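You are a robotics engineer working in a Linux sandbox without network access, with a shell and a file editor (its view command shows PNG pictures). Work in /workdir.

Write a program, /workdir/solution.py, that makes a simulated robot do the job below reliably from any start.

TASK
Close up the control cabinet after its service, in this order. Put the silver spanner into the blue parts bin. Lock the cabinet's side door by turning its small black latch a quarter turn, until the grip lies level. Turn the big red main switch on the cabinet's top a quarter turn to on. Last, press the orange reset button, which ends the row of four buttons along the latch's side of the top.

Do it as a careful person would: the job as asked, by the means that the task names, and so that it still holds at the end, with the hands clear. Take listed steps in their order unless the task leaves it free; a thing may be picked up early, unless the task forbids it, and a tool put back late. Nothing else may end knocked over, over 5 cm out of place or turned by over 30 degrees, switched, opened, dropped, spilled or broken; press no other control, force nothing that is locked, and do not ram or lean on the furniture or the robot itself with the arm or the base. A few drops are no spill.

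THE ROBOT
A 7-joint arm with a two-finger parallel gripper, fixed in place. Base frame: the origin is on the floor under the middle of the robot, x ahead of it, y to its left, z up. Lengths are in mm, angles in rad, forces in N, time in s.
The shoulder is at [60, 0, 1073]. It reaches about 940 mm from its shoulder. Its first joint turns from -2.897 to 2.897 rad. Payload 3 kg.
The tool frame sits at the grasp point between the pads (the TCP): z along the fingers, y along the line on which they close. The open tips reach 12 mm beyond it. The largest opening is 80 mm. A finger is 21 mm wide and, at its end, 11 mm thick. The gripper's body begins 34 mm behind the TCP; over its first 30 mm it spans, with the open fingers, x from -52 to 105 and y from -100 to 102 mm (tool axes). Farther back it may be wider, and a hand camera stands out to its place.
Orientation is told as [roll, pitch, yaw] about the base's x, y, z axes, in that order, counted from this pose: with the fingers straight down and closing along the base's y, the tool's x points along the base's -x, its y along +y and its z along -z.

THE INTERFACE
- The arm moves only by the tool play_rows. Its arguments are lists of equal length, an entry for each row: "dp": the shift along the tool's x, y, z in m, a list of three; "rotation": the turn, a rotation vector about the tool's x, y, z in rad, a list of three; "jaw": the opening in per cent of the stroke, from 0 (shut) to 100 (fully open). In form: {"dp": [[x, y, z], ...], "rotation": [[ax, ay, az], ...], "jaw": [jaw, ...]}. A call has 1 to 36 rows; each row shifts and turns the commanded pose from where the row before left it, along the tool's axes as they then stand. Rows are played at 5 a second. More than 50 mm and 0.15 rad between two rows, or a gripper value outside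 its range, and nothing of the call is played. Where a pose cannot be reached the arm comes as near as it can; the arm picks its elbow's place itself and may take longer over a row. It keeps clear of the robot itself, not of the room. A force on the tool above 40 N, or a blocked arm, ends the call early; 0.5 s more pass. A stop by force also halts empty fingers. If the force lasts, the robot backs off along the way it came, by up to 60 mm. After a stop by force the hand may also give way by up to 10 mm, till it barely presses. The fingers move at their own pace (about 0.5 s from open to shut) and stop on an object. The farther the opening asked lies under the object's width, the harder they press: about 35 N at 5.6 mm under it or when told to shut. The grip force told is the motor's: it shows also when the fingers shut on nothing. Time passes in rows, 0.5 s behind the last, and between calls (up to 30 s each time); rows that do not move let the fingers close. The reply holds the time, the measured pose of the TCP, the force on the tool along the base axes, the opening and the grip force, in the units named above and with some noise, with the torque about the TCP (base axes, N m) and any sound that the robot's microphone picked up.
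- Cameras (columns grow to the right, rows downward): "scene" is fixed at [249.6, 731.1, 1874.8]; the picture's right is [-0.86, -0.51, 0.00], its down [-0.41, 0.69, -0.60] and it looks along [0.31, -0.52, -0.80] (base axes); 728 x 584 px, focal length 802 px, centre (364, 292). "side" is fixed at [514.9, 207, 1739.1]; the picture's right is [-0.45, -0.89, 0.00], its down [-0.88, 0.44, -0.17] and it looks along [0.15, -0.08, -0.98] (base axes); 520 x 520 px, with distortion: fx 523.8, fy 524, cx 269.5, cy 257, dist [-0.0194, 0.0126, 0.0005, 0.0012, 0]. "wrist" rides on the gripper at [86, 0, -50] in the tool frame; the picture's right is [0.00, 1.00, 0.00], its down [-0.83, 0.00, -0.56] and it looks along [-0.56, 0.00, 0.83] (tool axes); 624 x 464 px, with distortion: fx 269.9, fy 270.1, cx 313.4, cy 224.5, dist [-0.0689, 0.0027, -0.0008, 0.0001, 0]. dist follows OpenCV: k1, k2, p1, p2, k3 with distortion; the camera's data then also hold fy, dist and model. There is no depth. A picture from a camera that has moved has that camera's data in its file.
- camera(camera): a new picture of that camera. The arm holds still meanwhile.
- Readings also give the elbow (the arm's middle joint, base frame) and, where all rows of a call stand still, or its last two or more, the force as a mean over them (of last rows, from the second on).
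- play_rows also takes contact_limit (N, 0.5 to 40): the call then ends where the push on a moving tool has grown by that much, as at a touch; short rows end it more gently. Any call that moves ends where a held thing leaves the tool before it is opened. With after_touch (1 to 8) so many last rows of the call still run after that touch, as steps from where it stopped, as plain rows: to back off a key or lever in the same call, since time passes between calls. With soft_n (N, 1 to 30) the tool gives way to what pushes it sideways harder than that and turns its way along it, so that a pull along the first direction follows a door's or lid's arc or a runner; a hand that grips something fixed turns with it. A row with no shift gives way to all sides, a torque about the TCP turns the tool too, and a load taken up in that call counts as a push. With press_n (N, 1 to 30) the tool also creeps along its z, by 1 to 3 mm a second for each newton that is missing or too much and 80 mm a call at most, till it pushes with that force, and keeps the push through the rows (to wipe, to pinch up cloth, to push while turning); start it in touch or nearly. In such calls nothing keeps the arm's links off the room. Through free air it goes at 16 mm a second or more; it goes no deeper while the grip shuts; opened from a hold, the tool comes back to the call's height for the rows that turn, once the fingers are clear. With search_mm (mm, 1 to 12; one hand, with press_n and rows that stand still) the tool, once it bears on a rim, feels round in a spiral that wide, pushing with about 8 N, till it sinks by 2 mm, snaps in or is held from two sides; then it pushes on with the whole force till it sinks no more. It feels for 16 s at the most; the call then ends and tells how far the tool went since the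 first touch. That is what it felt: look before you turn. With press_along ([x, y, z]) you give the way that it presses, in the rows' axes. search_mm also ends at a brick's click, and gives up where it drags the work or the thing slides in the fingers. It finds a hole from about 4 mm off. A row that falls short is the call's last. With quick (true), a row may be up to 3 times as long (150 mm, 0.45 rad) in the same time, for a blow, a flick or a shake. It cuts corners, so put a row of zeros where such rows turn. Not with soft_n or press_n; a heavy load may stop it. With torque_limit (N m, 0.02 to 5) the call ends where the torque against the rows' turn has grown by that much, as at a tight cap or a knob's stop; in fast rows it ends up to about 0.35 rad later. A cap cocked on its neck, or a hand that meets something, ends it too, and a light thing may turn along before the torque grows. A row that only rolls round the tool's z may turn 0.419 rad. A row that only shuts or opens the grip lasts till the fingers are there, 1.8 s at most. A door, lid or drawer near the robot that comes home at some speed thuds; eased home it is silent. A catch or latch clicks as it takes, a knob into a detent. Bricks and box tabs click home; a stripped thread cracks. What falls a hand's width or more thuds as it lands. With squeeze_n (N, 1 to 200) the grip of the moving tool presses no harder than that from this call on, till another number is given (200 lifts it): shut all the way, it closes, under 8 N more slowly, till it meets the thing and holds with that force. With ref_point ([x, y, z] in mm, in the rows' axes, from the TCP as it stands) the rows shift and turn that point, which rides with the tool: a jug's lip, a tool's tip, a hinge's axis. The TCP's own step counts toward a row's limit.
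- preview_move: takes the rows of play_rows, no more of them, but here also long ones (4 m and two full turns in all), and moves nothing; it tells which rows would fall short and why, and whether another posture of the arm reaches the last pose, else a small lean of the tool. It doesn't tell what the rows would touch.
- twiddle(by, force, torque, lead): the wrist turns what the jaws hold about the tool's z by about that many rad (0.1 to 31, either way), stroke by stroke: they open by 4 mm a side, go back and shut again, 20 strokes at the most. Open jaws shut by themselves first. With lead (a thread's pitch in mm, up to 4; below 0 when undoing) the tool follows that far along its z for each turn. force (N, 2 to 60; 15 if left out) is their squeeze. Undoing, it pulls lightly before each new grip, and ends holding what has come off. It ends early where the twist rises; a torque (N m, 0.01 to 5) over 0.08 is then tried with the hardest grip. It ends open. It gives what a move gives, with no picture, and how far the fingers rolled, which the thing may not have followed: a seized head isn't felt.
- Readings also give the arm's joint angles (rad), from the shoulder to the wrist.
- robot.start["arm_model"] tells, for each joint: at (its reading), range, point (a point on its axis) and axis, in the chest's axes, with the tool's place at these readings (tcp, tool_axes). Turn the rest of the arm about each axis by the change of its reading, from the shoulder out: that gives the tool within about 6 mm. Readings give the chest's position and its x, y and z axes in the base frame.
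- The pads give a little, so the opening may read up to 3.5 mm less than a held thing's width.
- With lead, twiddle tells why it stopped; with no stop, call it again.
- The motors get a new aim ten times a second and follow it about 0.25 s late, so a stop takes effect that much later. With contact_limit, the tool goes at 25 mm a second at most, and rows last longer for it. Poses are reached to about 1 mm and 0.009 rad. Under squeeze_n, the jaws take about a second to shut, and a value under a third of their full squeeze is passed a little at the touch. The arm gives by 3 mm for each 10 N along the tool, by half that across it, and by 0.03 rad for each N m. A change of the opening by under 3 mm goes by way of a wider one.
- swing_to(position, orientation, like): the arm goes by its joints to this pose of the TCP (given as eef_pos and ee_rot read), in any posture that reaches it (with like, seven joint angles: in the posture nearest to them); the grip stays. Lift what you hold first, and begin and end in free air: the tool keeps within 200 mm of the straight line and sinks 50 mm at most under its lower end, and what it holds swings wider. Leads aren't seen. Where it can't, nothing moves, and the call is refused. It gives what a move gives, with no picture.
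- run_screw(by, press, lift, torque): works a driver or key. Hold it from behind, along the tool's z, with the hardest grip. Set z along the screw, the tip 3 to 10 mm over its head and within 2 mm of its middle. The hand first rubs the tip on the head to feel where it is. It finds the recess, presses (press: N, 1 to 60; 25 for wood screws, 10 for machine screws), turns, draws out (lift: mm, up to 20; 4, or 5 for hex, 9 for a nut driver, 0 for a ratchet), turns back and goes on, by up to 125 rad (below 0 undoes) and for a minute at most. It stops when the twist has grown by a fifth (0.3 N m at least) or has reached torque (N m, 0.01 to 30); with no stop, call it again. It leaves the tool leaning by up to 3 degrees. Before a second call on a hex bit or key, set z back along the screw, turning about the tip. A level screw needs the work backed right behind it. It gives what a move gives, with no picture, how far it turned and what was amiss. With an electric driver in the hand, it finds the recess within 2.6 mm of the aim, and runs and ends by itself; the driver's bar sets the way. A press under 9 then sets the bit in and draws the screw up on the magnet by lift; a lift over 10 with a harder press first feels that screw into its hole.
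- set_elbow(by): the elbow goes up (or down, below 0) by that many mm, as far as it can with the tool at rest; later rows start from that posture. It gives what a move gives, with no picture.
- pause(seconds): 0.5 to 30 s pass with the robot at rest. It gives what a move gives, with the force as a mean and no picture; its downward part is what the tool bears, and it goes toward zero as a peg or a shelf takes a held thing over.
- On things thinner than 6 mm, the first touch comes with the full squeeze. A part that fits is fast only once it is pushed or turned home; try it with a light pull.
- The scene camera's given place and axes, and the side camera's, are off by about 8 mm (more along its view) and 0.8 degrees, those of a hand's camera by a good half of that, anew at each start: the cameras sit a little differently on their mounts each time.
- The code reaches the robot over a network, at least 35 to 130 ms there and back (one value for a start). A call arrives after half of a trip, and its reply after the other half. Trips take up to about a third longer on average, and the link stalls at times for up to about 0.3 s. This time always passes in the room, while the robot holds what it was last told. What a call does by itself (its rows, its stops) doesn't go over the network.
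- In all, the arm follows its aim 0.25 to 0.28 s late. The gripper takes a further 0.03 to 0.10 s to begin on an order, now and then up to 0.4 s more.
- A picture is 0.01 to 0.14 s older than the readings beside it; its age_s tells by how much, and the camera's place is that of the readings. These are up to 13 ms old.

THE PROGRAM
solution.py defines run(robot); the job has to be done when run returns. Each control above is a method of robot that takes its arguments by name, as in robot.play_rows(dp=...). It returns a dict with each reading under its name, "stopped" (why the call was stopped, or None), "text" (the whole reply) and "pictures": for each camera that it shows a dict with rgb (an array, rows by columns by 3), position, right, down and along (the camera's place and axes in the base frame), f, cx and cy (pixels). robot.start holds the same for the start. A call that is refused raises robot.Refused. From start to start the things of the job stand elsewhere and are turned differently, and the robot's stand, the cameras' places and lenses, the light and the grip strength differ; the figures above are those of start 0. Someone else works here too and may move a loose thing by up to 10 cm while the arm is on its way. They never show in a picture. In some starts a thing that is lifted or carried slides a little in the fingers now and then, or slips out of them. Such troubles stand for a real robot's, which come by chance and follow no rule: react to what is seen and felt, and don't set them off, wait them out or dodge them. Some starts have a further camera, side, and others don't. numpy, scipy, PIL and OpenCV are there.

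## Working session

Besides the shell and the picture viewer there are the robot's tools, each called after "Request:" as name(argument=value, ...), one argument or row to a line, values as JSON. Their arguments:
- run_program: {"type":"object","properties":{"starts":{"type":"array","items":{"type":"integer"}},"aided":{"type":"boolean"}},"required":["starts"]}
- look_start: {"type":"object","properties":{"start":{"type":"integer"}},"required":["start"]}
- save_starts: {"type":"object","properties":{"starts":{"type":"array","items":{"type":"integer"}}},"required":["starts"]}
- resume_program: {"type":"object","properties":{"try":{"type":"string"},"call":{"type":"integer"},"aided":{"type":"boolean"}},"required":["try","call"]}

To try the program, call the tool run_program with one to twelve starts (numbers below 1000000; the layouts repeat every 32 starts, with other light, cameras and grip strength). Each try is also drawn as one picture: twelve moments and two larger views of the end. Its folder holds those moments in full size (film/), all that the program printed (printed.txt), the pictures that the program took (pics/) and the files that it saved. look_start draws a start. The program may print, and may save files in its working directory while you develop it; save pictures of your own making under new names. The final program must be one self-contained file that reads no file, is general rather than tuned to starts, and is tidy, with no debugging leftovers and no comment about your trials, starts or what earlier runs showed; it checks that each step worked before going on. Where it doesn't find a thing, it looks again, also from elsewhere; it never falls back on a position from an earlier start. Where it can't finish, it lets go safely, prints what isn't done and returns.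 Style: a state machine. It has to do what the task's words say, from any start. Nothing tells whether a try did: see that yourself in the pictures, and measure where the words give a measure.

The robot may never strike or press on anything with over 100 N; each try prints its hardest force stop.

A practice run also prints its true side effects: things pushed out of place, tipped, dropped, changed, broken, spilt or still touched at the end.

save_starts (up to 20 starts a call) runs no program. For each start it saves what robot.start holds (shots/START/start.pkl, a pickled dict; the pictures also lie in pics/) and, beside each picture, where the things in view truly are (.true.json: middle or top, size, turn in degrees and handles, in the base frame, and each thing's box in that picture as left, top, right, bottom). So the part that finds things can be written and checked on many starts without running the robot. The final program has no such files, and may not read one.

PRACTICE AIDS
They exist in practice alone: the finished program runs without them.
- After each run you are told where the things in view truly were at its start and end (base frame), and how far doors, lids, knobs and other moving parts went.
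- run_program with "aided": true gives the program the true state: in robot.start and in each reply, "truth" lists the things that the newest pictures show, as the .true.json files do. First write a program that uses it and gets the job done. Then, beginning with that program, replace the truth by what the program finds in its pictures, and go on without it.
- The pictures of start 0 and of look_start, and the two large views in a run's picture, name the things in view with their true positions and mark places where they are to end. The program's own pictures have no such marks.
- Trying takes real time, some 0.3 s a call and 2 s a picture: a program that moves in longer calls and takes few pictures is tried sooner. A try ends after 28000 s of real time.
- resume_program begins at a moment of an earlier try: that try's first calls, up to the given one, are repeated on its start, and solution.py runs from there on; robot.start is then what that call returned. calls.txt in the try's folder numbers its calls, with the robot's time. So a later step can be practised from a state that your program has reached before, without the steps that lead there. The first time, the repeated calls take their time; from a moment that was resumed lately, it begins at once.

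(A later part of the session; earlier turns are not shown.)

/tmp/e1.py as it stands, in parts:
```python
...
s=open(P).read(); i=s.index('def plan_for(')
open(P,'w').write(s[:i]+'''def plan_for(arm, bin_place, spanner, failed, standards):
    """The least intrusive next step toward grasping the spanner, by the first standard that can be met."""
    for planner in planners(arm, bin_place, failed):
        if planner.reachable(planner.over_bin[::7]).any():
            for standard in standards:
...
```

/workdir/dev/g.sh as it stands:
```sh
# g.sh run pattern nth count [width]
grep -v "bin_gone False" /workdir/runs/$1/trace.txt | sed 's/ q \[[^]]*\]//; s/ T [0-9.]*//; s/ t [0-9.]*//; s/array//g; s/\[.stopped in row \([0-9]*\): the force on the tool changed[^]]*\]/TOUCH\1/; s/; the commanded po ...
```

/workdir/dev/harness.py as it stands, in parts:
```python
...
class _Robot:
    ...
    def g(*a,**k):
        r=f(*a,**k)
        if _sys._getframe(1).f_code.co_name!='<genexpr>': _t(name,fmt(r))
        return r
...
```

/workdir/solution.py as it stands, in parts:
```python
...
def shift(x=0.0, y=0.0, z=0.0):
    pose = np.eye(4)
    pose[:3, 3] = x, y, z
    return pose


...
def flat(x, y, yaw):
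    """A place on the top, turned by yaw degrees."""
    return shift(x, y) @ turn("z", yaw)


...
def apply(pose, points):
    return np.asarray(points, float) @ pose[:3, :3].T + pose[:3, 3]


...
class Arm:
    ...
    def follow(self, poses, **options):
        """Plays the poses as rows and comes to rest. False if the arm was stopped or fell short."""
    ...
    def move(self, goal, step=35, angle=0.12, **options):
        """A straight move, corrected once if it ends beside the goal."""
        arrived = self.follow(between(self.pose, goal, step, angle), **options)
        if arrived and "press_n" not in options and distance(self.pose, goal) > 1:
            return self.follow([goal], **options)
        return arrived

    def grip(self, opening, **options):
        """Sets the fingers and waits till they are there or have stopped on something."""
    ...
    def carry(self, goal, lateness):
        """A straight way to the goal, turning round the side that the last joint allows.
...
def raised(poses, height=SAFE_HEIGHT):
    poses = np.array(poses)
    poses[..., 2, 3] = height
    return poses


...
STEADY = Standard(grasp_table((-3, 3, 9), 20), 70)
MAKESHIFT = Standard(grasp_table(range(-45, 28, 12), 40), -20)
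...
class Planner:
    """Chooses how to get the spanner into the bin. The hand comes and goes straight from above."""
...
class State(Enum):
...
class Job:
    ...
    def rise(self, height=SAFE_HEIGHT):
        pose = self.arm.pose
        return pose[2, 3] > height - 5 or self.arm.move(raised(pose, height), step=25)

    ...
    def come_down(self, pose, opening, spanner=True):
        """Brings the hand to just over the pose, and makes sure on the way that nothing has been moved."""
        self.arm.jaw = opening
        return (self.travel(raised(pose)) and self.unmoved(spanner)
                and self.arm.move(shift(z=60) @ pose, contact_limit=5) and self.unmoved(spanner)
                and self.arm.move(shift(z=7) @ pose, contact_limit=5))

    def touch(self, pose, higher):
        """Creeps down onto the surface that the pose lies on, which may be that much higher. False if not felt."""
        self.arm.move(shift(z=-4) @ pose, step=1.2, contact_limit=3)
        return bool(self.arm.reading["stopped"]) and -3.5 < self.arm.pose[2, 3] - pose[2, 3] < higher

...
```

```bash
cd /workdir; sh dev/g.sh 025_start22 ^CHOOSE 1 140 190 | grep -v "^ find_spanner.*[0-9])$\|^CHOOSE\|spanner_in_bin\|^CHECK_BIN\|find_bin"
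```

```text
 plan_for ('DRAG', ([-11., 147., 18.]), ([ 0., 0., -1.]), ([40, 0, 0]))
DRAG
 play_ 2 [-11.1 147. 214.5] F [-0.4, 0.3, 0.8] open 0.2 G 19.4 
 pic 6 ('spanner', ([ 3., 149., 5., 0., 1.])) ('parts bin', ([-45., 389., 63., -26., 0.]))
 play_ 5 {'cl': 5} [-11.8 147.3 83.3] F [-0.4, -0.3, 0.4] open 0.2 G 19.0 MOVED spanner [ 5. 61. 0.]
 pic 7 ('spanner', ([ 9., 218., 5., -4., 1.])) ('parts bin', ([-45., 389., 63., -26., 0.])) MOVED spanner [1. 8. 0.]
 play_ 7 [-12.2 145.2 214.9] F [0.5, -0.4, -0.3] open 0.2 G 19.7 MOVED spanner [ 1. 21. 0.]
 play_ 2 [-10.7 147.3 214.6] F [-0.6, -0.2, -0.5] open 0.2 G 19.5 
SURVEY
 play_ 2 [ 0.1 20.1 250. ] F [-0.2, -0.2, -0.4] open 0.2 G 19.5 
 pic 8 ('spanner', ([ 10., 239., 5., -4., 1.])) ('parts bin', ([-45., 389., 63., -26., 0.]))
 play_ 2 [-70.4 100.1 229.7] F [-0.4, 0.2, 0.5] open 0.2 G 19.4 
 play_ 2 [-10.3 109.7 220.1] F [0.0, -0.1, 0.4] open 0.2 G 19.8 
 play_ 2 [-110. 290. 310.] F [0.9, 0.6, 0.3] open 0.2 G 19.1 
 play_ 2 [-25. 216.2 350.2] F [0.3, 0.0, 0.0] open 0.2 G 19.3 
 plan_for ('SLIDE_BIN', ([-147.56, 343.57, 113. ]), ([ 0.08, 0.16, -0.98]), ([-20, 20, 0]))
SLIDE_BIN
 play_ 2 {'cl': 5} [-148.1 342.9 197.8] F [0.0, 0.6, 0.7] open 40.1 
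 play_ 3 {'cl': 5} [-147.7 344.8 146.1] F [-0.1, 0.3, 0.8] open 40.1 
 play_ 2 {'cl': 4} [-147.4 344.2 115.4] F [-0.5, 1.0, -0.3] open 40.1 
 play_ 2 {'cl': 4} [-147.7 343. 111.4] F [-0.1, -0.2, -0.3] open 40.1 
 play_ 2 {'squeeze_n': 15} [-147.7 343.2 111.9] F [-0.4, -1.7, 0.8] open 3.2 G 15.6 
 play_ 2 {'squeeze_n': 15} [-147.7 343.1 112.1] F [0.0, -1.0, 0.9] open 3.0 G 14.7 
 play_ 5 {'cl': 10} [-168.7 363. 111.9] F [-0.2, -1.1, 2.8] open 3.1 G 15.4 MOVED parts bin [-21. 19. -1.]
 play_ 6 [-169.8 364.1 215.5] F [0.4, 0.1, 0.5] open 40.2 
SURVEY
 pic 15 ('spanner', ([ 10., 239., 5., -4., 1.])) ('parts bin', ([-65., 408., 63., -26., 0.]))
 plan_for ('DRAG', ([ 10.95, 237.33, 21.94]), ([-0.11, 0.63, -0.77]), ([-10, -60, 0]))
DRAG
 play_ 2 [ 11.1 237.6 215.2] F [-0.2, 0.0, 0.6] open 0.1 G 12.7 
 play_ 5 {'cl': 5} [ 7.5 235.6 88.1] F [-0.1, 0.0, 0.9] open 0.1 G 13.1 
 play_ 2 {'cl': 5} [ 11.3 237.9 87.8] F [0.2, -0.5, 0.4] open 0.1 G 12.4 
 play_ 3 {'cl': 5} [ 12.6 237.8 34.4] F [0.0, 0.8, 0.5] open 0.1 G 12.3 
 play_ 16 {'cl': 3} [ 14.2 241. 22.9] F [0.0, -0.5, 0.7] open 0.1 G 12.9 TOUCH13 
 play_ 14 {'press_n': 6} [ 6. 181.1 22.7] F [1.1, 2.0, 3.7] open 0.1 G 13.2 MOVED spanner [ -8. -57. 0.]
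 play_ 9 [ 4.7 181.5 212.1] F [0.3, 0.4, 0.2] open 0.1 G 13.0 
 play_ 2 [ 6.2 181. 214.5] F [0.3, 0.1, 0.3] open 0.1 G 12.1 
 play_ 2 [ -9.5 136.7 215.1] F [0.5, 0.3, -0.4] open 0.1 G 12.5 
 pic 22 ('spanner', ([ 2., 181., 5., -16., 1.])) ('parts bin', ([-65., 408., 63., -26., 0.]))
 plan_for ('GRASP', ([ 2.84, 179.05, 12. ]), ([ 0., 0., -1.]), None)
GRASP
 play_ 6 {'cl': 5} [ 1.5 181.2 72.5] F [-0.1, 0.2, -0.3] open 30.0 
 play_ 2 {'cl': 5} [ 2.5 178.5 71.4] F [-0.3, -0.5, 0.0] open 30.0 
 play_ 3 {'cl': 5} [ 2.7 177.7 16.4] F [0.1, -0.2, 0.7] open 30.0 
 play_ 2 {'cl': 5} [ 4.2 178.6 19.6] F [0.1, -1.1, -0.1] open 30.0 
 play_ 11 {'cl': 3} [ 4.8 178.8 13.2] F [-0.3, 0.3, 0.3] open 30.0 TOUCH10 
 play_ 2 {'squeeze_n': 14} [ 4.4 177.5 12.9] F [-1.3, 0.0, 0.8] open 21.0 ['stops so far: 1, the hardest at 40 N', 'stopped in row 1: the force on the tool passed its limit at 40 N (the read
 play_ 2 {'squeeze_n': 14} [ 4.8 178.2 13.1] F [0.1, -0.5, -0.3] open 13.2 G 14.9 ['stops so far: 1, the hardest at 40 N'] 
 play_ 2 {'squeeze_n': 14} [ 4.7 178.1 13.1] F [0.7, 0.1, 0.2] open 13.2 G 14.6 ['stops so far: 1, the hardest at 40 N'] 
STOW
 play_ 26 [-23.1 256. 173.8] F [-0.7, 1.4, 0.1] open 0.0 ['heard: thud', 'stops so far: 1, the hardest at 40 N', 'stopped in row 15: the held thing left the tool] inhand [ 1. 62. 166.] vs [-
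 play_ 2 [-23.4 255.2 174.2] F [0.6, 0.0, -0.4] open 40.0 ['stops so far: 1, the hardest at 40 N'] 
 play_ 3 [-22.4 256.5 212.7] F [0.1, 0.0, 0.1] open 40.0 ['stops so far: 1, the hardest at 40 N'] 
 play_ 2 [-23.6 255.6 215.9] F [0.6, -0.2, 0.0] open 40.0 ['stops so far: 1, the hardest at 40 N'] 
 play_ 2 [-107.3 351.7 269.8] F [0.1, -0.4, -0.7] open 40.0 ['stops so far: 1, the hardest at 40 N'] 
 pic 26 ('spanner', ([ -6., 206., 5., -23., 1.])) ('parts bin', ([-65., 408., 63., -26., 0.]))
SURVEY
 play_ 2 [ 0.2 19.8 249.6] F [0.3, 0.4, -0.1] open 40.0 ['stops so far: 1, the hardest at 40 N'] 
 play_ 2 [-70.3 100.3 229.5] F [-0.7, -0.1, 0.6] open 40.0 ['stops so far: 1, the hardest at 40 N'] 
 play_ 2 [-10. 110.3 220.2] F [0.5, -0.3, -0.4] open 40.0 ['stops so far: 1, the hardest at 40 N'] 
 play_ 2 [-109.8 290.2 309.7] F [0.6, -0.2, -0.4] open 40.0 ['stops so far: 1, the hardest at 40 N'] 
 play_ 2 [-24.8 217.1 349.9] F [-0.8, 0.2, -0.2] open 40.0 ['stops so far: 1, the hardest at 40 N'] 
 plan_for ('DRAG', ([ -2.64, 211.54, 19.64]), ([ 0.07, 0.16, -0.98]), ([-10, -10, 0]))
DRAG
 play_ 2 [ -2.9 211.6 215.2] F [0.4, 0.8, 0.1] open 0.1 G 14.8 ['stops so far: 1, the hardest at 40 N'] 
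 play_ 5 {'cl': 5} [ -2.8 209.9 86.5] F [-0.1, -0.1, 0.5] open 0.1 G 14.9 ['stops so far: 1, the hardest at 40 N'] 
 play_ 3 {'cl': 5} [ -2.4 210.3 31.7] F [-0.2, -0.2, 0.5] open 0.1 G 15.0 ['stops so far: 1, the hardest at 40 N'] 
 play_ 16 {'cl': 3} [ -1.6 211.9 20.7] F [-0.1, 0.0, 0.5] open 0.1 G 14.9 ['stops so far: 1, the hardest at 40 N', "stopped in row 14: the force on the tool changed by as much as was asked] 
 play_ 4 {'press_n': 6} [-10.9 202.6 20.5] F [0.8, 0.1, 6.5] open 0.1 G 15.7 ['stops so far: 1, the hardest at 40 N'] MOVED spanner [-9. -9. 0.]
 play_ 9 [-10.9 202.1 210.8] F [-0.7, 0.4, 0.6] open 0.1 G 14.9 ['stops so far: 1, the hardest at 40 N'] 
 play_ 2 [-10.3 203.3 214.4] F [0.4, -0.7, -0.5] open 0.1 G 15.0 ['stops so far: 1, the hardest at 40 N'] 
 play_ 2 [-25.7 153.9 214.9] F [-0.1, -0.6, -0.1] open 0.1 G 15.2 ['stops so far: 1, the hardest at 40 N'] 
 pic 34 ('spanner', ([-15., 197., 5., -23., 1.])) ('parts bin', ([-64., 413., 63., -26., 0.]))
 plan_for ('GRASP', ([-14.27, 194.76, 12. ]), ([ 0., 0., -1.]), None)
GRASP
 play_ 2 [-14.3 194.5 214.8] F [-0.7, -0.4, 0.4] open 30.0 ['stops so far: 1, the hardest at 40 N'] 
 play_ 6 {'cl': 5} [-15.6 196.5 71.2] F [-1.0, -0.6, 0.0] open 30.0 ['stops so far: 1, the hardest at 40 N'] 
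 play_ 2 {'cl': 5} [-14.3 194.5 72.1] F [0.0, 0.4, -0.4] open 30.0 ['stops so far: 1, the hardest at 40 N'] 
 play_ 3 {'cl': 5} [-13.6 193.3 18.6] F [-0.2, 0.4, -0.7] open 30.0 ['stops so far: 1, the hardest at 40 N'] 
 play_ 11 {'cl': 3} [-12.7 193.4 13.2] F [0.7, 0.4, 0.7] open 30.0 ['stops so far: 1, the hardest at 40 N', "stopped in row 10: the force on the tool changed by as much as was asked] 
 play_ 2 [-13. 193.5 13.2] F [1.6, -2.0, 4.1] open 30.0 ['stops so far: 1, the hardest at 40 N'] 
 play_ 2 {'squeeze_n': 14} [-13.1 194.3 13.1] F [1.0, -0.1, 3.2] open 13.2 G 15.1 ['stops so far: 1, the hardest at 40 N'] 
 play_ 2 {'squeeze_n': 14} [-13.1 194.4 13.1] F [-0.3, -1.8, 3.5] open 13.2 G 14.6 ['stops so far: 1, the hardest at 40 N'] 
STOW
 play_ 27 [-13.8 193.4 144.6] F [-1.3, -0.8, -0.6] open 0.0 ['stops so far: 1, the hardest at 40 N', 'stopped in row 8: the held thing left the tool] inhand [ -0. -7. 140.] vs [-5. -1. 9.] t
 play_ 2 [-12.9 194.2 146.7] F [-0.4, 0.8, 0.3] open 39.9 ['stops so far: 1, the hardest at 40 N'] 
 play_ 2 [-15.1 193.7 145.2] F [0.7, 0.8, -0.2] open 39.9 ['stops so far: 1, the hardest at 40 N'] 
 play_ 4 [-13.7 192.7 213.7] F [0.3, -0.3, -0.1] open 39.9 ['stops so far: 1, the hardest at 40 N'] 
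 play_ 2 [-106.7 352.2 269.8] F [1.3, 0.5, 0.0] open 39.9 ['stops so far: 1, the hardest at 40 N'] 
 pic 38 ('spanner', ([-12., 201., 5., -11., 1.])) ('parts bin', ([-64., 413., 63., -26., 0.]))
SURVEY
 play_ 2 [ -0.1 20. 250.4] F [-0.6, 0.2, -0.1] open 39.9 ['stops so far: 1, the hardest at 40 N'] 
 play_ 2 [-69.6 100.4 230. ] F [0.3, -1.0, 0.3] open 39.9 ['stops so far: 1, the hardest at 40 N'] 
 play_ 2 [-10.3 109.9 220.3] F [0.3, 0.0, 0.6] open 39.9 ['stops so far: 1, the hardest at 40 N'] 
 play_ 2 [-109.9 289.9 310.3] F [0.1, 0.1, -1.1] open 39.9 ['stops so far: 1, the hardest at 40 N'] 
 play_ 2 [-24.7 216.6 350.1] F [0.1, 0.0, -0.7] open 39.9 ['stops so far: 1, the hardest at 40 N'] 
 plan_for ('GRASP', ([ 15.41, 193.39, 13.64]), ([ 0.17, -0.04, -0.98]), None)
GRASP
 play_ 2 [ 15.1 193.4 214.5] F [0.6, -0.1, 0.4] open 30.1 ['stops so far: 1, the hardest at 40 N'] 
 play_ 6 {'cl': 5} [ 15.4 193.2 72. ] F [0.0, 0.3, -0.8] open 30.1 ['stops so far: 1, the hardest at 40 N'] 
 play_ 3 {'cl': 5} [ 16.4 193. 20.3] F [0.7, -0.3, 0.3] open 30.1 ['stops so far: 1, the hardest at 40 N'] 
 play_ 11 {'cl': 3} [ 15.1 194. 14.7] F [-0.2, -0.1, 1.0] open 30.0 ['stops so far: 1, the hardest at 40 N', "stopped in row 8: the force on the tool changed by as much as was asked] 
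 play_ 2 [ 15.3 194. 14.7] F [-0.3, 0.1, -0.7] open 30.1 ['stops so far: 1, the hardest at 40 N'] 
 play_ 2 {'squeeze_n': 14} [ 15.2 193.9 14.7] F [-1.0, -0.4, 0.5] open 14.3 G 12.7 ['stops so far: 1, the hardest at 40 N'] 
```

```bash
cd /workdir; sed -i "s/ | sed 's\/ q/ | sed \"s\/'stops so far[^']*',\\\\? \\\\?\/\/; s\/\\\\[\\\\]\/\/\" | sed 's\/ q/" dev/g.sh; sed -i 's/open \[0-9.\]\* \*\$/open [0-9.]*\\( G [0-9.]*\\)\\? *$/' dev/g.sh; cat > dev/h.sh <<'EOF'
# grasp summary
for r in "$@"; do echo "== $r"; sh /workdir/dev/g.sh $r ^CHOOSE 1 900 260 | awk '/^GRASP/{g=1} /^CHECK_BIN|^SURVEY/{g=0} /plan_for \(.GRASP/{print} g&&(/cl.: 3/||/squeeze/||/inhand/)' | sed 's/.squeeze_n.: 14/sq/; s/ play_//; s/stopped in row/row/; s/the held thing left the tool/LOST/' | cut -c1-175; done
EOF
sh dev/h.sh 025_start22 025_start27 025_start13 025_start8 | tail -n +11
```

```text
 2 {sq} [-13.1 194.4 13.1] F [-0.3, -1.8, 3.5] open 13.2 G 14.6 
 27 [-13.8 193.4 144.6] F [-1.3, -0.8, -0.6] open 0.0 ['row 8: LOST] inhand [ -0. -7. 140.] vs [-5. -1. 9.] tilt 1 vs 1
 plan_for ('GRASP', ([ 15.41, 193.39, 13.64]), ([ 0.17, -0.04, -0.98]), None)
 11 {'cl': 3} [ 15.1 194. 14.7] F [-0.2, -0.1, 1.0] open 30.0 TOUCH8 
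 2 {sq} [ 15.2 193.9 14.7] F [-1.0, -0.4, 0.5] open 14.3 G 12.7 
 2 {sq} [ 15.2 193.9 14.7] F [-0.5, -0.2, -0.2] open 14.3 G 12.8 
 26 [ 14.7 195.2 55.7] F [0.2, 0.3, 2.0] open 0.0 G 19.8 ['row 4: LOST] inhand [-32. -0. 46.] vs [-28. 0. 5.] tilt 1 vs 1
 plan_for ('GRASP', ([ 6.64, 195.75, 13.64]), ([ 0.17, -0.04, -0.98]), None)
 11 {'cl': 3} [ 8.1 193.6 14.7] F [0.3, 0.1, 0.7] open 30.1 TOUCH10 
 2 {sq} [ 8.2 193.5 14.6] F [-0.2, 0.5, 3.0] open 13.6 G 13.9 
 2 {sq} [ 8.2 193.5 14.6] F [0.1, -0.2, 1.7] open 13.6 G 14.2 
 26 [ 3.6 206. 170.3] F [-1.6, 1.2, -1.2] open 0.1 G 17.4 ['row 10: LOST] inhand [-39. 7. 161.] vs [-18. -2. 7.] tilt 1 vs 0
 plan_for ('GRASP', ([ 5.52, 195.24, 13.64]), ([ 0.17, -0.04, -0.98]), None)
 11 {'cl': 3} [ 5.6 196.2 14.7] F [-0.5, 0.5, 0.3] open 30.1 TOUCH6 
 2 {sq} [ 6.6 196.4 14.4] F [-0.4, -0.5, 3.2] open 13.6 G 14.8 
 2 {sq} [ 6.6 196.4 14.4] F [-0.1, 0.2, 2.8] open 13.6 G 15.3 
 26 [-80.1 421.3 230.7] F [-0.3, -0.6, -0.6] open 13.6 G 15.1 inhand [-16. -0. 7.] vs [-16. 1. 7.] tilt 40 vs 40
 4 {'cl': 4} [-77.8 420.4 132. ] F [-0.7, 0.0, -0.9] open 13.6 G 14.4 inhand [-16. -1. 7.] vs [-16. 1. 7.] tilt 40 vs 40
 2 {'cl': 4} [-79.3 419. 129. ] F [0.3, -0.1, -1.2] open 13.6 G 14.3 inhand [-16. -1. 7.] vs [-16. 1. 7.] tilt 39 vs 40
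== 025_start27
 plan_for ('GRASP', ([ -3.06, 163.57, 14.87]), ([ 0.34, 0.07, -0.94]), None)
 11 {'cl': 3} [ -3.3 164.1 15.1] F [0.0, -0.4, 0.0] open 29.8 TOUCH10 
 2 {sq} [ -2.5 164.2 15. ] F [0.6, -0.2, 2.7] open 13.1 G 10.1 
 2 {sq} [ -2.5 164.2 15. ] F [1.3, -0.1, 4.1] open 13.1 G 10.1 
 34 [ -2.4 164.2 145.4] F [-0.1, -0.2, 2.9] open 0.0 G 26.4 ['row 8: LOST] inhand [-54. -3. 131.] vs [-6. 1. 9.] tilt 1 vs 1
 plan_for ('GRASP', ([ -6.05, 165.55, 14.87]), ([ 0.34, 0.06, -0.94]), None)
 11 {'cl': 3} [ -6.5 165.1 15.2] F [-1.0, -0.2, 0.4] open 29.6 TOUCH10 
 2 {sq} [ -6.6 165.2 15.2] F [0.0, 0.3, 2.5] open 13.0 G 13.4 
 2 {sq} [ -6.5 165.3 15.2] F [-0.1, -0.8, 3.0] open 13.0 G 13.3 
 34 [-48.2 339.1 241.6] F [-1.1, 0.0, -0.9] open 13.0 G 13.4 inhand [-3. -1. 11.] vs [-6. -0. 9.] tilt 71 vs 70
 5 {'cl': 4} [-51.2 338.1 128.8] F [0.2, 0.6, -1.3] open 13.0 G 13.4 inhand [-4. -0. 11.] vs [-6. -0. 9.] tilt 71 vs 70
 2 {'cl': 4} [-49.7 338.4 130.7] F [0.6, 0.3, -1.0] open 13.0 G 13.4 inhand [-3. -1. 11.] vs [-6. -0. 9.] tilt 71 vs 70
== 025_start13
 plan_for ('GRASP', ([ 21.26, 161.78, 12. ]), ([ 0., 0., -1.]), None)
 11 {'cl': 3} [ 21.2 161.1 12.4] F [-0.1, 0.4, 0.7] open 30.0 TOUCH8 
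 2 {sq} [ 21.3 161.9 12.4] F [-0.5, 0.5, 0.2] open 13.0 G 13.4 
 2 {sq} [ 21.3 162. 12.4] F [0.4, 0.3, -0.2] open 13.0 G 13.2 
 36 [ -9.5 366.7 192.4] F [0.7, -1.5, -0.1] open 1.4 ['row 30: LOST] inhand [-82. -26. 124.] vs [-3. 1. 8.] tilt 36 vs 17
== 025_start8
 plan_for ('GRASP', ([-29. , 156.9 , 14.87]), ([ 0.34, -0.01, -0.94]), None)
 11 {'cl': 3} [-29.1 156.7 15.5] F [-0.1, -0.4, 0.1] open 29.8 TOUCH9 
 2 {sq} [-28.9 156.8 15.5] F [-0.3, -0.3, 1.8] open 12.9 G 13.5 
 2 {sq} [-29. 156.8 15.5] F [-0.2, -0.4, 2.9] open 12.9 G 13.2 
 24 [-31.9 359.2 215.9] F [0.6, 0.4, -0.5] open 12.9 G 14.6 inhand [-6. -1. 10.] vs [-6. -0. 9.] tilt 51 vs 51
 3 {'cl': 4} [-33.4 358. 149.1] F [0.0, 0.1, -1.4] open 12.9 G 13.7 inhand [-7. -1. 9.] vs [-6. -0. 9.] tilt 51 vs 51
```

```bash
cd /workdir; cat > dev/x_grip.py <<'EOF'

class Job(Job):
    def truth(s):
        T={t['name']:t for t in s.arm.reading['truth']}; return T.get('spanner')
    def grasp(s):
        arm=s.arm; F=arm.frame; out=[]
        s.come_down(s.plan.pose,30); s.rise(90)
        for k in range(12):
            t={t['name']:t for t in s.robot.r.camera(camera='scene')['truth']}['spanner']
            c=apply(np.linalg.inv(F),t['centre']); sp=np.array([c[0],c[1],t['yaw']-np.degrees(np.arctan2(F[1,0],F[0,0]))])
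            p=Planner(arm,s.bin,6).grasp(sp,STEADY) or Planner(arm,s.bin,6).grasp(sp,MAKESHIFT)
            if p is None or c[2]>8: _brief.append('noplan'); break
            pose=p.pose; arm.jaw=30; sq=(14,7,25)[k%3]
            arm.move(raised(arm.pose,90)); arm.follow(list(arm.carry(raised(pose,90),1))); arm.move(shift(z=7)@pose,contact_limit=5); s.touch(pose,3.5)
            arm.move(shift(z=-0.7)@arm.pose); z=arm.pose[2,3]-pose[2,3]; arm.grip(0,squeeze_n=sq); g=arm.pose; o=arm.opening
            s.held=np.linalg.inv(g)@flat(*sp); lost=None
            for h in (20,40,60,80,100,80,60,40,20,2):
                arm.follow([shift(z=h)@g])
                if arm.opening<3: lost=h; break
            s.held=None; arm.grip(30)
            _brief.append(f'<{sq} l{np.degrees(np.arccos(-pose[2,2])):.0f} z{z:.1f} o{o} {"LOST%d"%lost if lost else "held"}>')
        return State.DONE
EOF
cat src/*.py dev/harness.py dev/x_grip.py > solution.py
```

```text
(no output)
```

Request:
run_program(
  starts=[22,21,3,13],
  aided=true,
)

```text
start 22: the program ran to its end; ended at 540 s after 329 calls; force stops 0; side effects: none; picture: runs/026_start22/film.png
truly, at the start (base frame, mm): spanner middle [670.0, 462.0, 734.0], turned 0.0 degrees; parts bin middle [622.0, 702.0, 792.0], turned -26.0 degrees; cabinet latch middle [516.0, 288.0, 602.0], turned to 0.0 degrees (shut 0.0, open 90.0); main switch middle [666.0, 315.0, 753.0], turned to 0.0 degrees (shut 0.0, open 90.0); reset button middle [572.0, 278.0, 743.0], slid to -0.0 (shut 0.0, open 4.0)
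truly, at the end (base frame, mm): spanner middle [705.0, 480.0, 734.0], turned 44.0 degrees; parts bin middle [602.0, 743.0, 793.0], turned -25.0 degrees; cabinet latch middle [516.0, 288.0, 602.0], turned to -0.0 degrees (shut 0.0, open 90.0); main switch middle [666.0, 315.0, 753.0], turned to 0.0 degrees (shut 0.0, open 90.0); reset button middle [572.0, 278.0, 743.0], slid to -0.0 (shut 0.0, open 4.0); lift up button middle [762.0, 422.0, 738.0], slid to -0.0 (shut 0.0, open 4.0); lift down button middle [762.0, 372.0, 738.0], slid to -0.0 (shut 0.0, open 4.0); belt start button middle [572.0, 422.0, 738.0], slid to -0.0 (shut 0.0, open 4.0); vacuum off button middle [762.0, 322.0, 738.0], slid to -0.0 (shut 0.0, open 4.0); belt back button middle [572.0, 372.0, 738.0], slid to -0.0 (shut 0.0, open 4.0); belt stop button middle [572.0, 322.0, 738.0], slid to -0.0 (shut 0.0, open 4.0); vacuum on button middle [762.0, 278.0, 743.0], slid to -0.0 (shut 0.0, open 4.0); control pendant middle [661.0, 188.0, 602.0], turned 0.0 degrees; pendant power button middle [783.0, 166.0, 667.0], slid to -0.0 (shut 0.0, open 3.0); emergency stop middle [783.0, 144.0, 613.0], slid to 0.0 (shut 0.0, open 7.0); control cabinet door middle [523.0, 555.0, 397.0], turned to 0.0 degrees (shut 0.0, open 110.0)
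truly, parts that move: cabinet latch turns from 0 (shut) to 90 (open) degrees: 0 at the start, 0 to 0 on the way, -0 at the end; main switch turns from 0 (shut) to 90 (open) degrees: 0 at the start, 0 to 0 on the way, 0 at the end; reset button slides from 0 (shut) to 4 (open) mm: -0 at the start, -0 to -0 on the way, -0 at the end; belt stop button slides from 0 (shut) to 4 (open) mm: -0 at the start, -0 to -0 on the way, -0 at the end; belt back button slides from 0 (shut) to 4 (open) mm: -0 at the start, -0 to -0 on the way, -0 at the end; vacuum off button slides from 0 (shut) to 4 (open) mm: -0 at the start, -0 to -0 on the way, -0 at the end; vacuum on button slides from 0 (shut) to 4 (open) mm: -0 at the start, -0 to -0 on the way, -0 at the end; lift down button slides from 0 (shut) to 4 (open) mm: -0 at the start, -0 to -0 on the way, -0 at the end
.. DRAG [ner71] SURVEY CHOOSE SLIDE_BIN [bin47] SURVEY CHOOSE DRAG [ner30] CHOOSE GRASP <14 l20 z-0.1 o13.0 held> <7 l20 z0.1 o13.5 LOST80> <25 l10 z0.2 o13.1 held> <14 l10 z0.2 o13.7 held> <7 l10 z0.2 o13.6 held> <25 l10 z0.4 o13.1 held> <14 l10 z0.1 o13.4 held> <7 l10 z0.4 o13.4 held> <25 l10 z-0.0 o13.2 held> <14 l10 z0.3 o13.1 held> <7 l10 z0.3 o13.6 held> <25 l10 z0.1 o13.2 held> The cabinet is closed up.

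start 21: the program ran to its end; ended at 372 s after 250 calls; force stops 0; side effects: none; picture: runs/026_start21/film.png
truly, at the start (base frame, mm): spanner middle [657.0, 387.0, 734.0], turned 33.0 degrees; parts bin middle [615.0, 652.0, 792.0], turned 12.0 degrees; cabinet latch middle [516.0, 188.0, 602.0], turned to 0.0 degrees (shut 0.0, open 90.0); main switch middle [666.0, 215.0, 753.0], turned to 0.0 degrees (shut 0.0, open 90.0); reset button middle [572.0, 178.0, 743.0], slid to -0.0 (shut 0.0, open 4.0)
truly, at the end (base frame, mm): spanner middle [681.0, 410.0, 734.0], turned 35.0 degrees; parts bin middle [615.0, 652.0, 792.0], turned 12.0 degrees; cabinet latch middle [516.0, 188.0, 602.0], turned to 0.0 degrees (shut 0.0, open 90.0); main switch middle [666.0, 215.0, 753.0], turned to 0.0 degrees (shut 0.0, open 90.0); reset button middle [572.0, 178.0, 743.0], slid to -0.0 (shut 0.0, open 4.0); lift up button middle [762.0, 322.0, 738.0], slid to -0.0 (shut 0.0, open 4.0); belt start button middle [572.0, 322.0, 738.0], slid to -0.0 (shut 0.0, open 4.0); lift down button middle [762.0, 272.0, 738.0], slid to -0.0 (shut 0.0, open 4.0); belt back button middle [572.0, 272.0, 738.0], slid to -0.0 (shut 0.0, open 4.0); vacuum off button middle [762.0, 222.0, 738.0], slid to -0.0 (shut 0.0, open 4.0); belt stop button middle [572.0, 222.0, 738.0], slid to -0.0 (shut 0.0, open 4.0); vacuum on button middle [762.0, 178.0, 743.0], slid to -0.0 (shut 0.0, open 4.0); control pendant middle [661.0, 88.0, 602.0], turned 0.0 degrees; pendant power button middle [783.0, 66.0, 667.0], slid to -0.0 (shut 0.0, open 3.0); control cabinet door middle [523.0, 455.0, 397.0], turned to 0.0 degrees (shut 0.0, open 110.0); emergency stop middle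 [783.0, 44.0, 613.0], slid to 0.0 (shut 0.0, open 7.0)
truly, parts that move: cabinet latch turns from 0 (shut) to 90 (open) degrees: 0 at the start, 0 to 0 on the way, 0 at the end; main switch turns from 0 (shut) to 90 (open) degrees: 0 at the start, 0 to 0 on the way, 0 at the end; reset button slides from 0 (shut) to 4 (open) mm: -0 at the start, -0 to -0 on the way, -0 at the end; vacuum off button slides from 0 (shut) to 4 (open) mm: -0 at the start, -0 to -0 on the way, -0 at the end; vacuum on button slides from 0 (shut) to 4 (open) mm: -0 at the start, -0 to -0 on the way, -0 at the end; lift down button slides from 0 (shut) to 4 (open) mm: -0 at the start, -0 to -0 on the way, -0 at the end; belt stop button slides from 0 (shut) to 4 (open) mm: -0 at the start, -0 to -0 on the way, -0 at the end; belt back button slides from 0 (shut) to 4 (open) mm: -0 at the start, -0 to -0 on the way, -0 at the end
.. GRASP <14 l10 z-0.7 o12.9 held> <7 l10 z-0.5 o13.1 held> <25 l10 z-0.8 o12.8 held> <14 l10 z-0.5 o12.7 LOST80> <7 l10 z-0.7 o13.5 held> <25 l10 z-0.5 o12.5 held> <14 l10 z-0.7 o12.9 held> <7 l10 z-0.4 o13.1 held> <25 l10 z-0.7 o12.6 held> <14 l10 z-0.4 o13.0 held> <7 l10 z-0.6 o13.7 held> <25 l10 z-0.5 o12.5 held> The cabinet is closed up.

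start 3: the program ran to its end; ended at 362 s after 259 calls; force stops 1, the hardest at 40 N; side effects: none; picture: runs/026_start3/film.png
truly, at the start (base frame, mm): spanner middle [167.0, 752.0, 734.0], turned -97.0 degrees; parts bin middle [13.0, 885.0, 792.0], turned 111.0 degrees; cabinet latch middle [232.0, 498.0, 602.0], turned to 0.0 degrees (shut 0.0, open 90.0); main switch middle [319.0, 623.0, 753.0], turned to 0.0 degrees (shut 0.0, open 90.0); reset button middle [279.0, 530.0, 743.0], slid to -0.0 (shut 0.0, open 4.0)
truly, at the end (base frame, mm): spanner middle [255.0, 787.0, 734.0], turned -84.0 degrees; parts bin middle [13.0, 885.0, 792.0], turned 111.0 degrees; cabinet latch middle [232.0, 498.0, 602.0], turned to 0.0 degrees (shut 0.0, open 90.0); main switch middle [319.0, 623.0, 753.0], turned to 0.0 degrees (shut 0.0, open 90.0); reset button middle [279.0, 530.0, 743.0], slid to -0.0 (shut 0.0, open 4.0); lift up button middle [311.0, 767.0, 738.0], slid to -0.0 (shut 0.0, open 4.0); lift down button middle [346.0, 731.0, 738.0], slid to -0.0 (shut 0.0, open 4.0); vacuum off button middle [382.0, 696.0, 738.0], slid to -0.0 (shut 0.0, open 4.0); belt start button middle [177.0, 632.0, 738.0], slid to -0.0 (shut 0.0, open 4.0); belt back button middle [212.0, 597.0, 738.0], slid to -0.0 (shut 0.0, open 4.0); vacuum on button middle [413.0, 665.0, 743.0], slid to -0.0 (shut 0.0, open 4.0); belt stop button middle [247.0, 561.0, 738.0], slid to -0.0 (shut 0.0, open 4.0); control pendant middle [405.0, 529.0, 602.0], turned 45.0 degrees; emergency stop middle [522.0, 585.0, 613.0], slid to 0.0 (shut 0.0, open 7.0); control cabinet door middle [49.0, 692.0, 397.0], turned to 0.0 degrees (shut 0.0, open 110.0)
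truly, parts that move: cabinet latch turns from 0 (shut) to 90 (open) degrees: 0 at the start, 0 to 0 on the way, 0 at the end; main switch turns from 0 (shut) to 90 (open) degrees: 0 at the start, 0 to 0 on the way, 0 at the end; reset button slides from 0 (shut) to 4 (open) mm: -0 at the start, -0 to -0 on the way, -0 at the end; vacuum off button slides from 0 (shut) to 4 (open) mm: -0 at the start, -0 to -0 on the way, -0 at the end; belt stop button slides from 0 (shut) to 4 (open) mm: -0 at the start, -0 to -0 on the way, -0 at the end; vacuum on button slides from 0 (shut) to 4 (open) mm: -0 at the start, -0 to -0 on the way, -0 at the end; lift down button slides from 0 (shut) to 4 (open) mm: -0 at the start, -0 to -0 on the way, -0 at the end; belt back button slides from 0 (shut) to 4 (open) mm: -0 at the start, -0 to -0 on the way, -0 at the end
.. GRASP [ner87] <14 l10 z-1.2 o13.1 held> <7 l10 z-1.2 o13.3 held> <25 l10 z-1.1 o12.7 held> <14 l10 z-1.4 o13.0 held> <7 l10 z-1.3 o13.4 held> <25 l10 z-1.2 o12.9 held> <14 l10 z-1.0 o13.4 held> <7 l10 z-1.3 o13.4 held> <25 l10 z-1.2 o13.1 held> <14 l10 z-1.5 o13.0 held> <7 l10 z-1.4 o13.6 held> <25 l10 z-1.3 o13.2 held> The cabinet is closed up.

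start 13: the program ran to its end; ended at 403 s after 237 calls; force stops 5, the hardest at 40 N; side effects: none; picture: runs/026_start13/film.png
truly, at the start (base frame, mm): spanner middle [773.0, -58.0, 734.0], turned 152.0 degrees; parts bin middle [899.0, 118.0, 792.0], turned -46.0 degrees; cabinet latch middle [498.0, -90.0, 602.0], turned to 0.0 degrees (shut 0.0, open 90.0); main switch middle [623.0, -177.0, 753.0], turned to 0.0 degrees (shut 0.0, open 90.0); reset button middle [530.0, -137.0, 743.0], slid to -0.0 (shut 0.0, open 4.0); belt stop button middle [561.0, -106.0, 738.0], slid to -0.0 (shut 0.0, open 4.0); belt back button middle [597.0, -70.0, 738.0], slid to -0.0 (shut 0.0, open 4.0); belt start button middle [632.0, -35.0, 738.0], slid to -0.0 (shut 0.0, open 4.0)
truly, at the end (base frame, mm): spanner middle [712.0, -50.0, 734.0], turned 138.0 degrees; parts bin middle [899.0, 118.0, 792.0], turned -46.0 degrees; cabinet latch middle [498.0, -90.0, 602.0], turned to 0.0 degrees (shut 0.0, open 90.0); main switch middle [623.0, -177.0, 753.0], turned to 0.0 degrees (shut 0.0, open 90.0); reset button middle [530.0, -137.0, 743.0], slid to -0.0 (shut 0.0, open 4.0); belt start button middle [632.0, -35.0, 738.0], slid to -0.0 (shut 0.0, open 4.0); lift up button middle [767.0, -169.0, 738.0], slid to -0.0 (shut 0.0, open 4.0); belt back button middle [597.0, -70.0, 738.0], slid to -0.0 (shut 0.0, open 4.0); lift down button middle [731.0, -205.0, 738.0], slid to -0.0 (shut 0.0, open 4.0); belt stop button middle [561.0, -106.0, 738.0], slid to -0.0 (shut 0.0, open 4.0); vacuum off button middle [696.0, -240.0, 738.0], slid to -0.0 (shut 0.0, open 4.0); vacuum on button middle [665.0, -271.0, 743.0], slid to -0.0 (shut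 0.0, open 4.0); control pendant middle [529.0, -264.0, 602.0], turned -45.0 degrees; control cabinet door middle [692.0, 93.0, 397.0], turned to 0.0 degrees (shut 0.0, open 110.0)
truly, parts that move: cabinet latch turns from 0 (shut) to 90 (open) degrees: 0 at the start, 0 to 0 on the way, 0 at the end; main switch turns from 0 (shut) to 90 (open) degrees: 0 at the start, 0 to 0 on the way, 0 at the end; reset button slides from 0 (shut) to 4 (open) mm: -0 at the start, -0 to -0 on the way, -0 at the end; belt stop button slides from 0 (shut) to 4 (open) mm: -0 at the start, -0 to -0 on the way, -0 at the end; belt back button slides from 0 (shut) to 4 (open) mm: -0 at the start, -0 to -0 on the way, -0 at the end; belt start button slides from 0 (shut) to 4 (open) mm: -0 at the start, -0 to -0 on the way, -0 at the end; vacuum off button slides from 0 (shut) to 4 (open) mm: -0 at the start, -0 to -0 on the way, -0 at the end; vacuum on button slides from 0 (shut) to 4 (open) mm: -0 at the start, -0 to -0 on the way, -0 at the end
solution.py:1437: RuntimeWarning: invalid value encountered in arccos
  _brief.append(f'<{sq} l{np.degrees(np.arccos(-pose[2,2])):.0f} z{z:.1f} o{o} {"LOST%d"%lost if lost else "held"}>')
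.. DRAG [ner30] CHOOSE GRASP <14 l0 z-1.5 o13.5 LOST100> <7 l0 z-1.8 o13.7 LOST60> <25 l0 z-1.7 o12.6 held> <14 l0 z-1.6 o13.3 held> <7 lnan z-1.8 o13.2 LOST40> <25 l0 z-1.6 o12.6 LOST40> <14 lnan z-1.8 o13.5 held> <7 lnan z-1.7 o13.5 held> <25 l0 z-1.6 o13.3 held> <14 l0 z-1.6 o13.1 LOST40> <7 l0 z-1.6 o13.6 LOST40> [ner8] <25 l0 z-1.7 o12.8 held> The cabinet is closed up.
```

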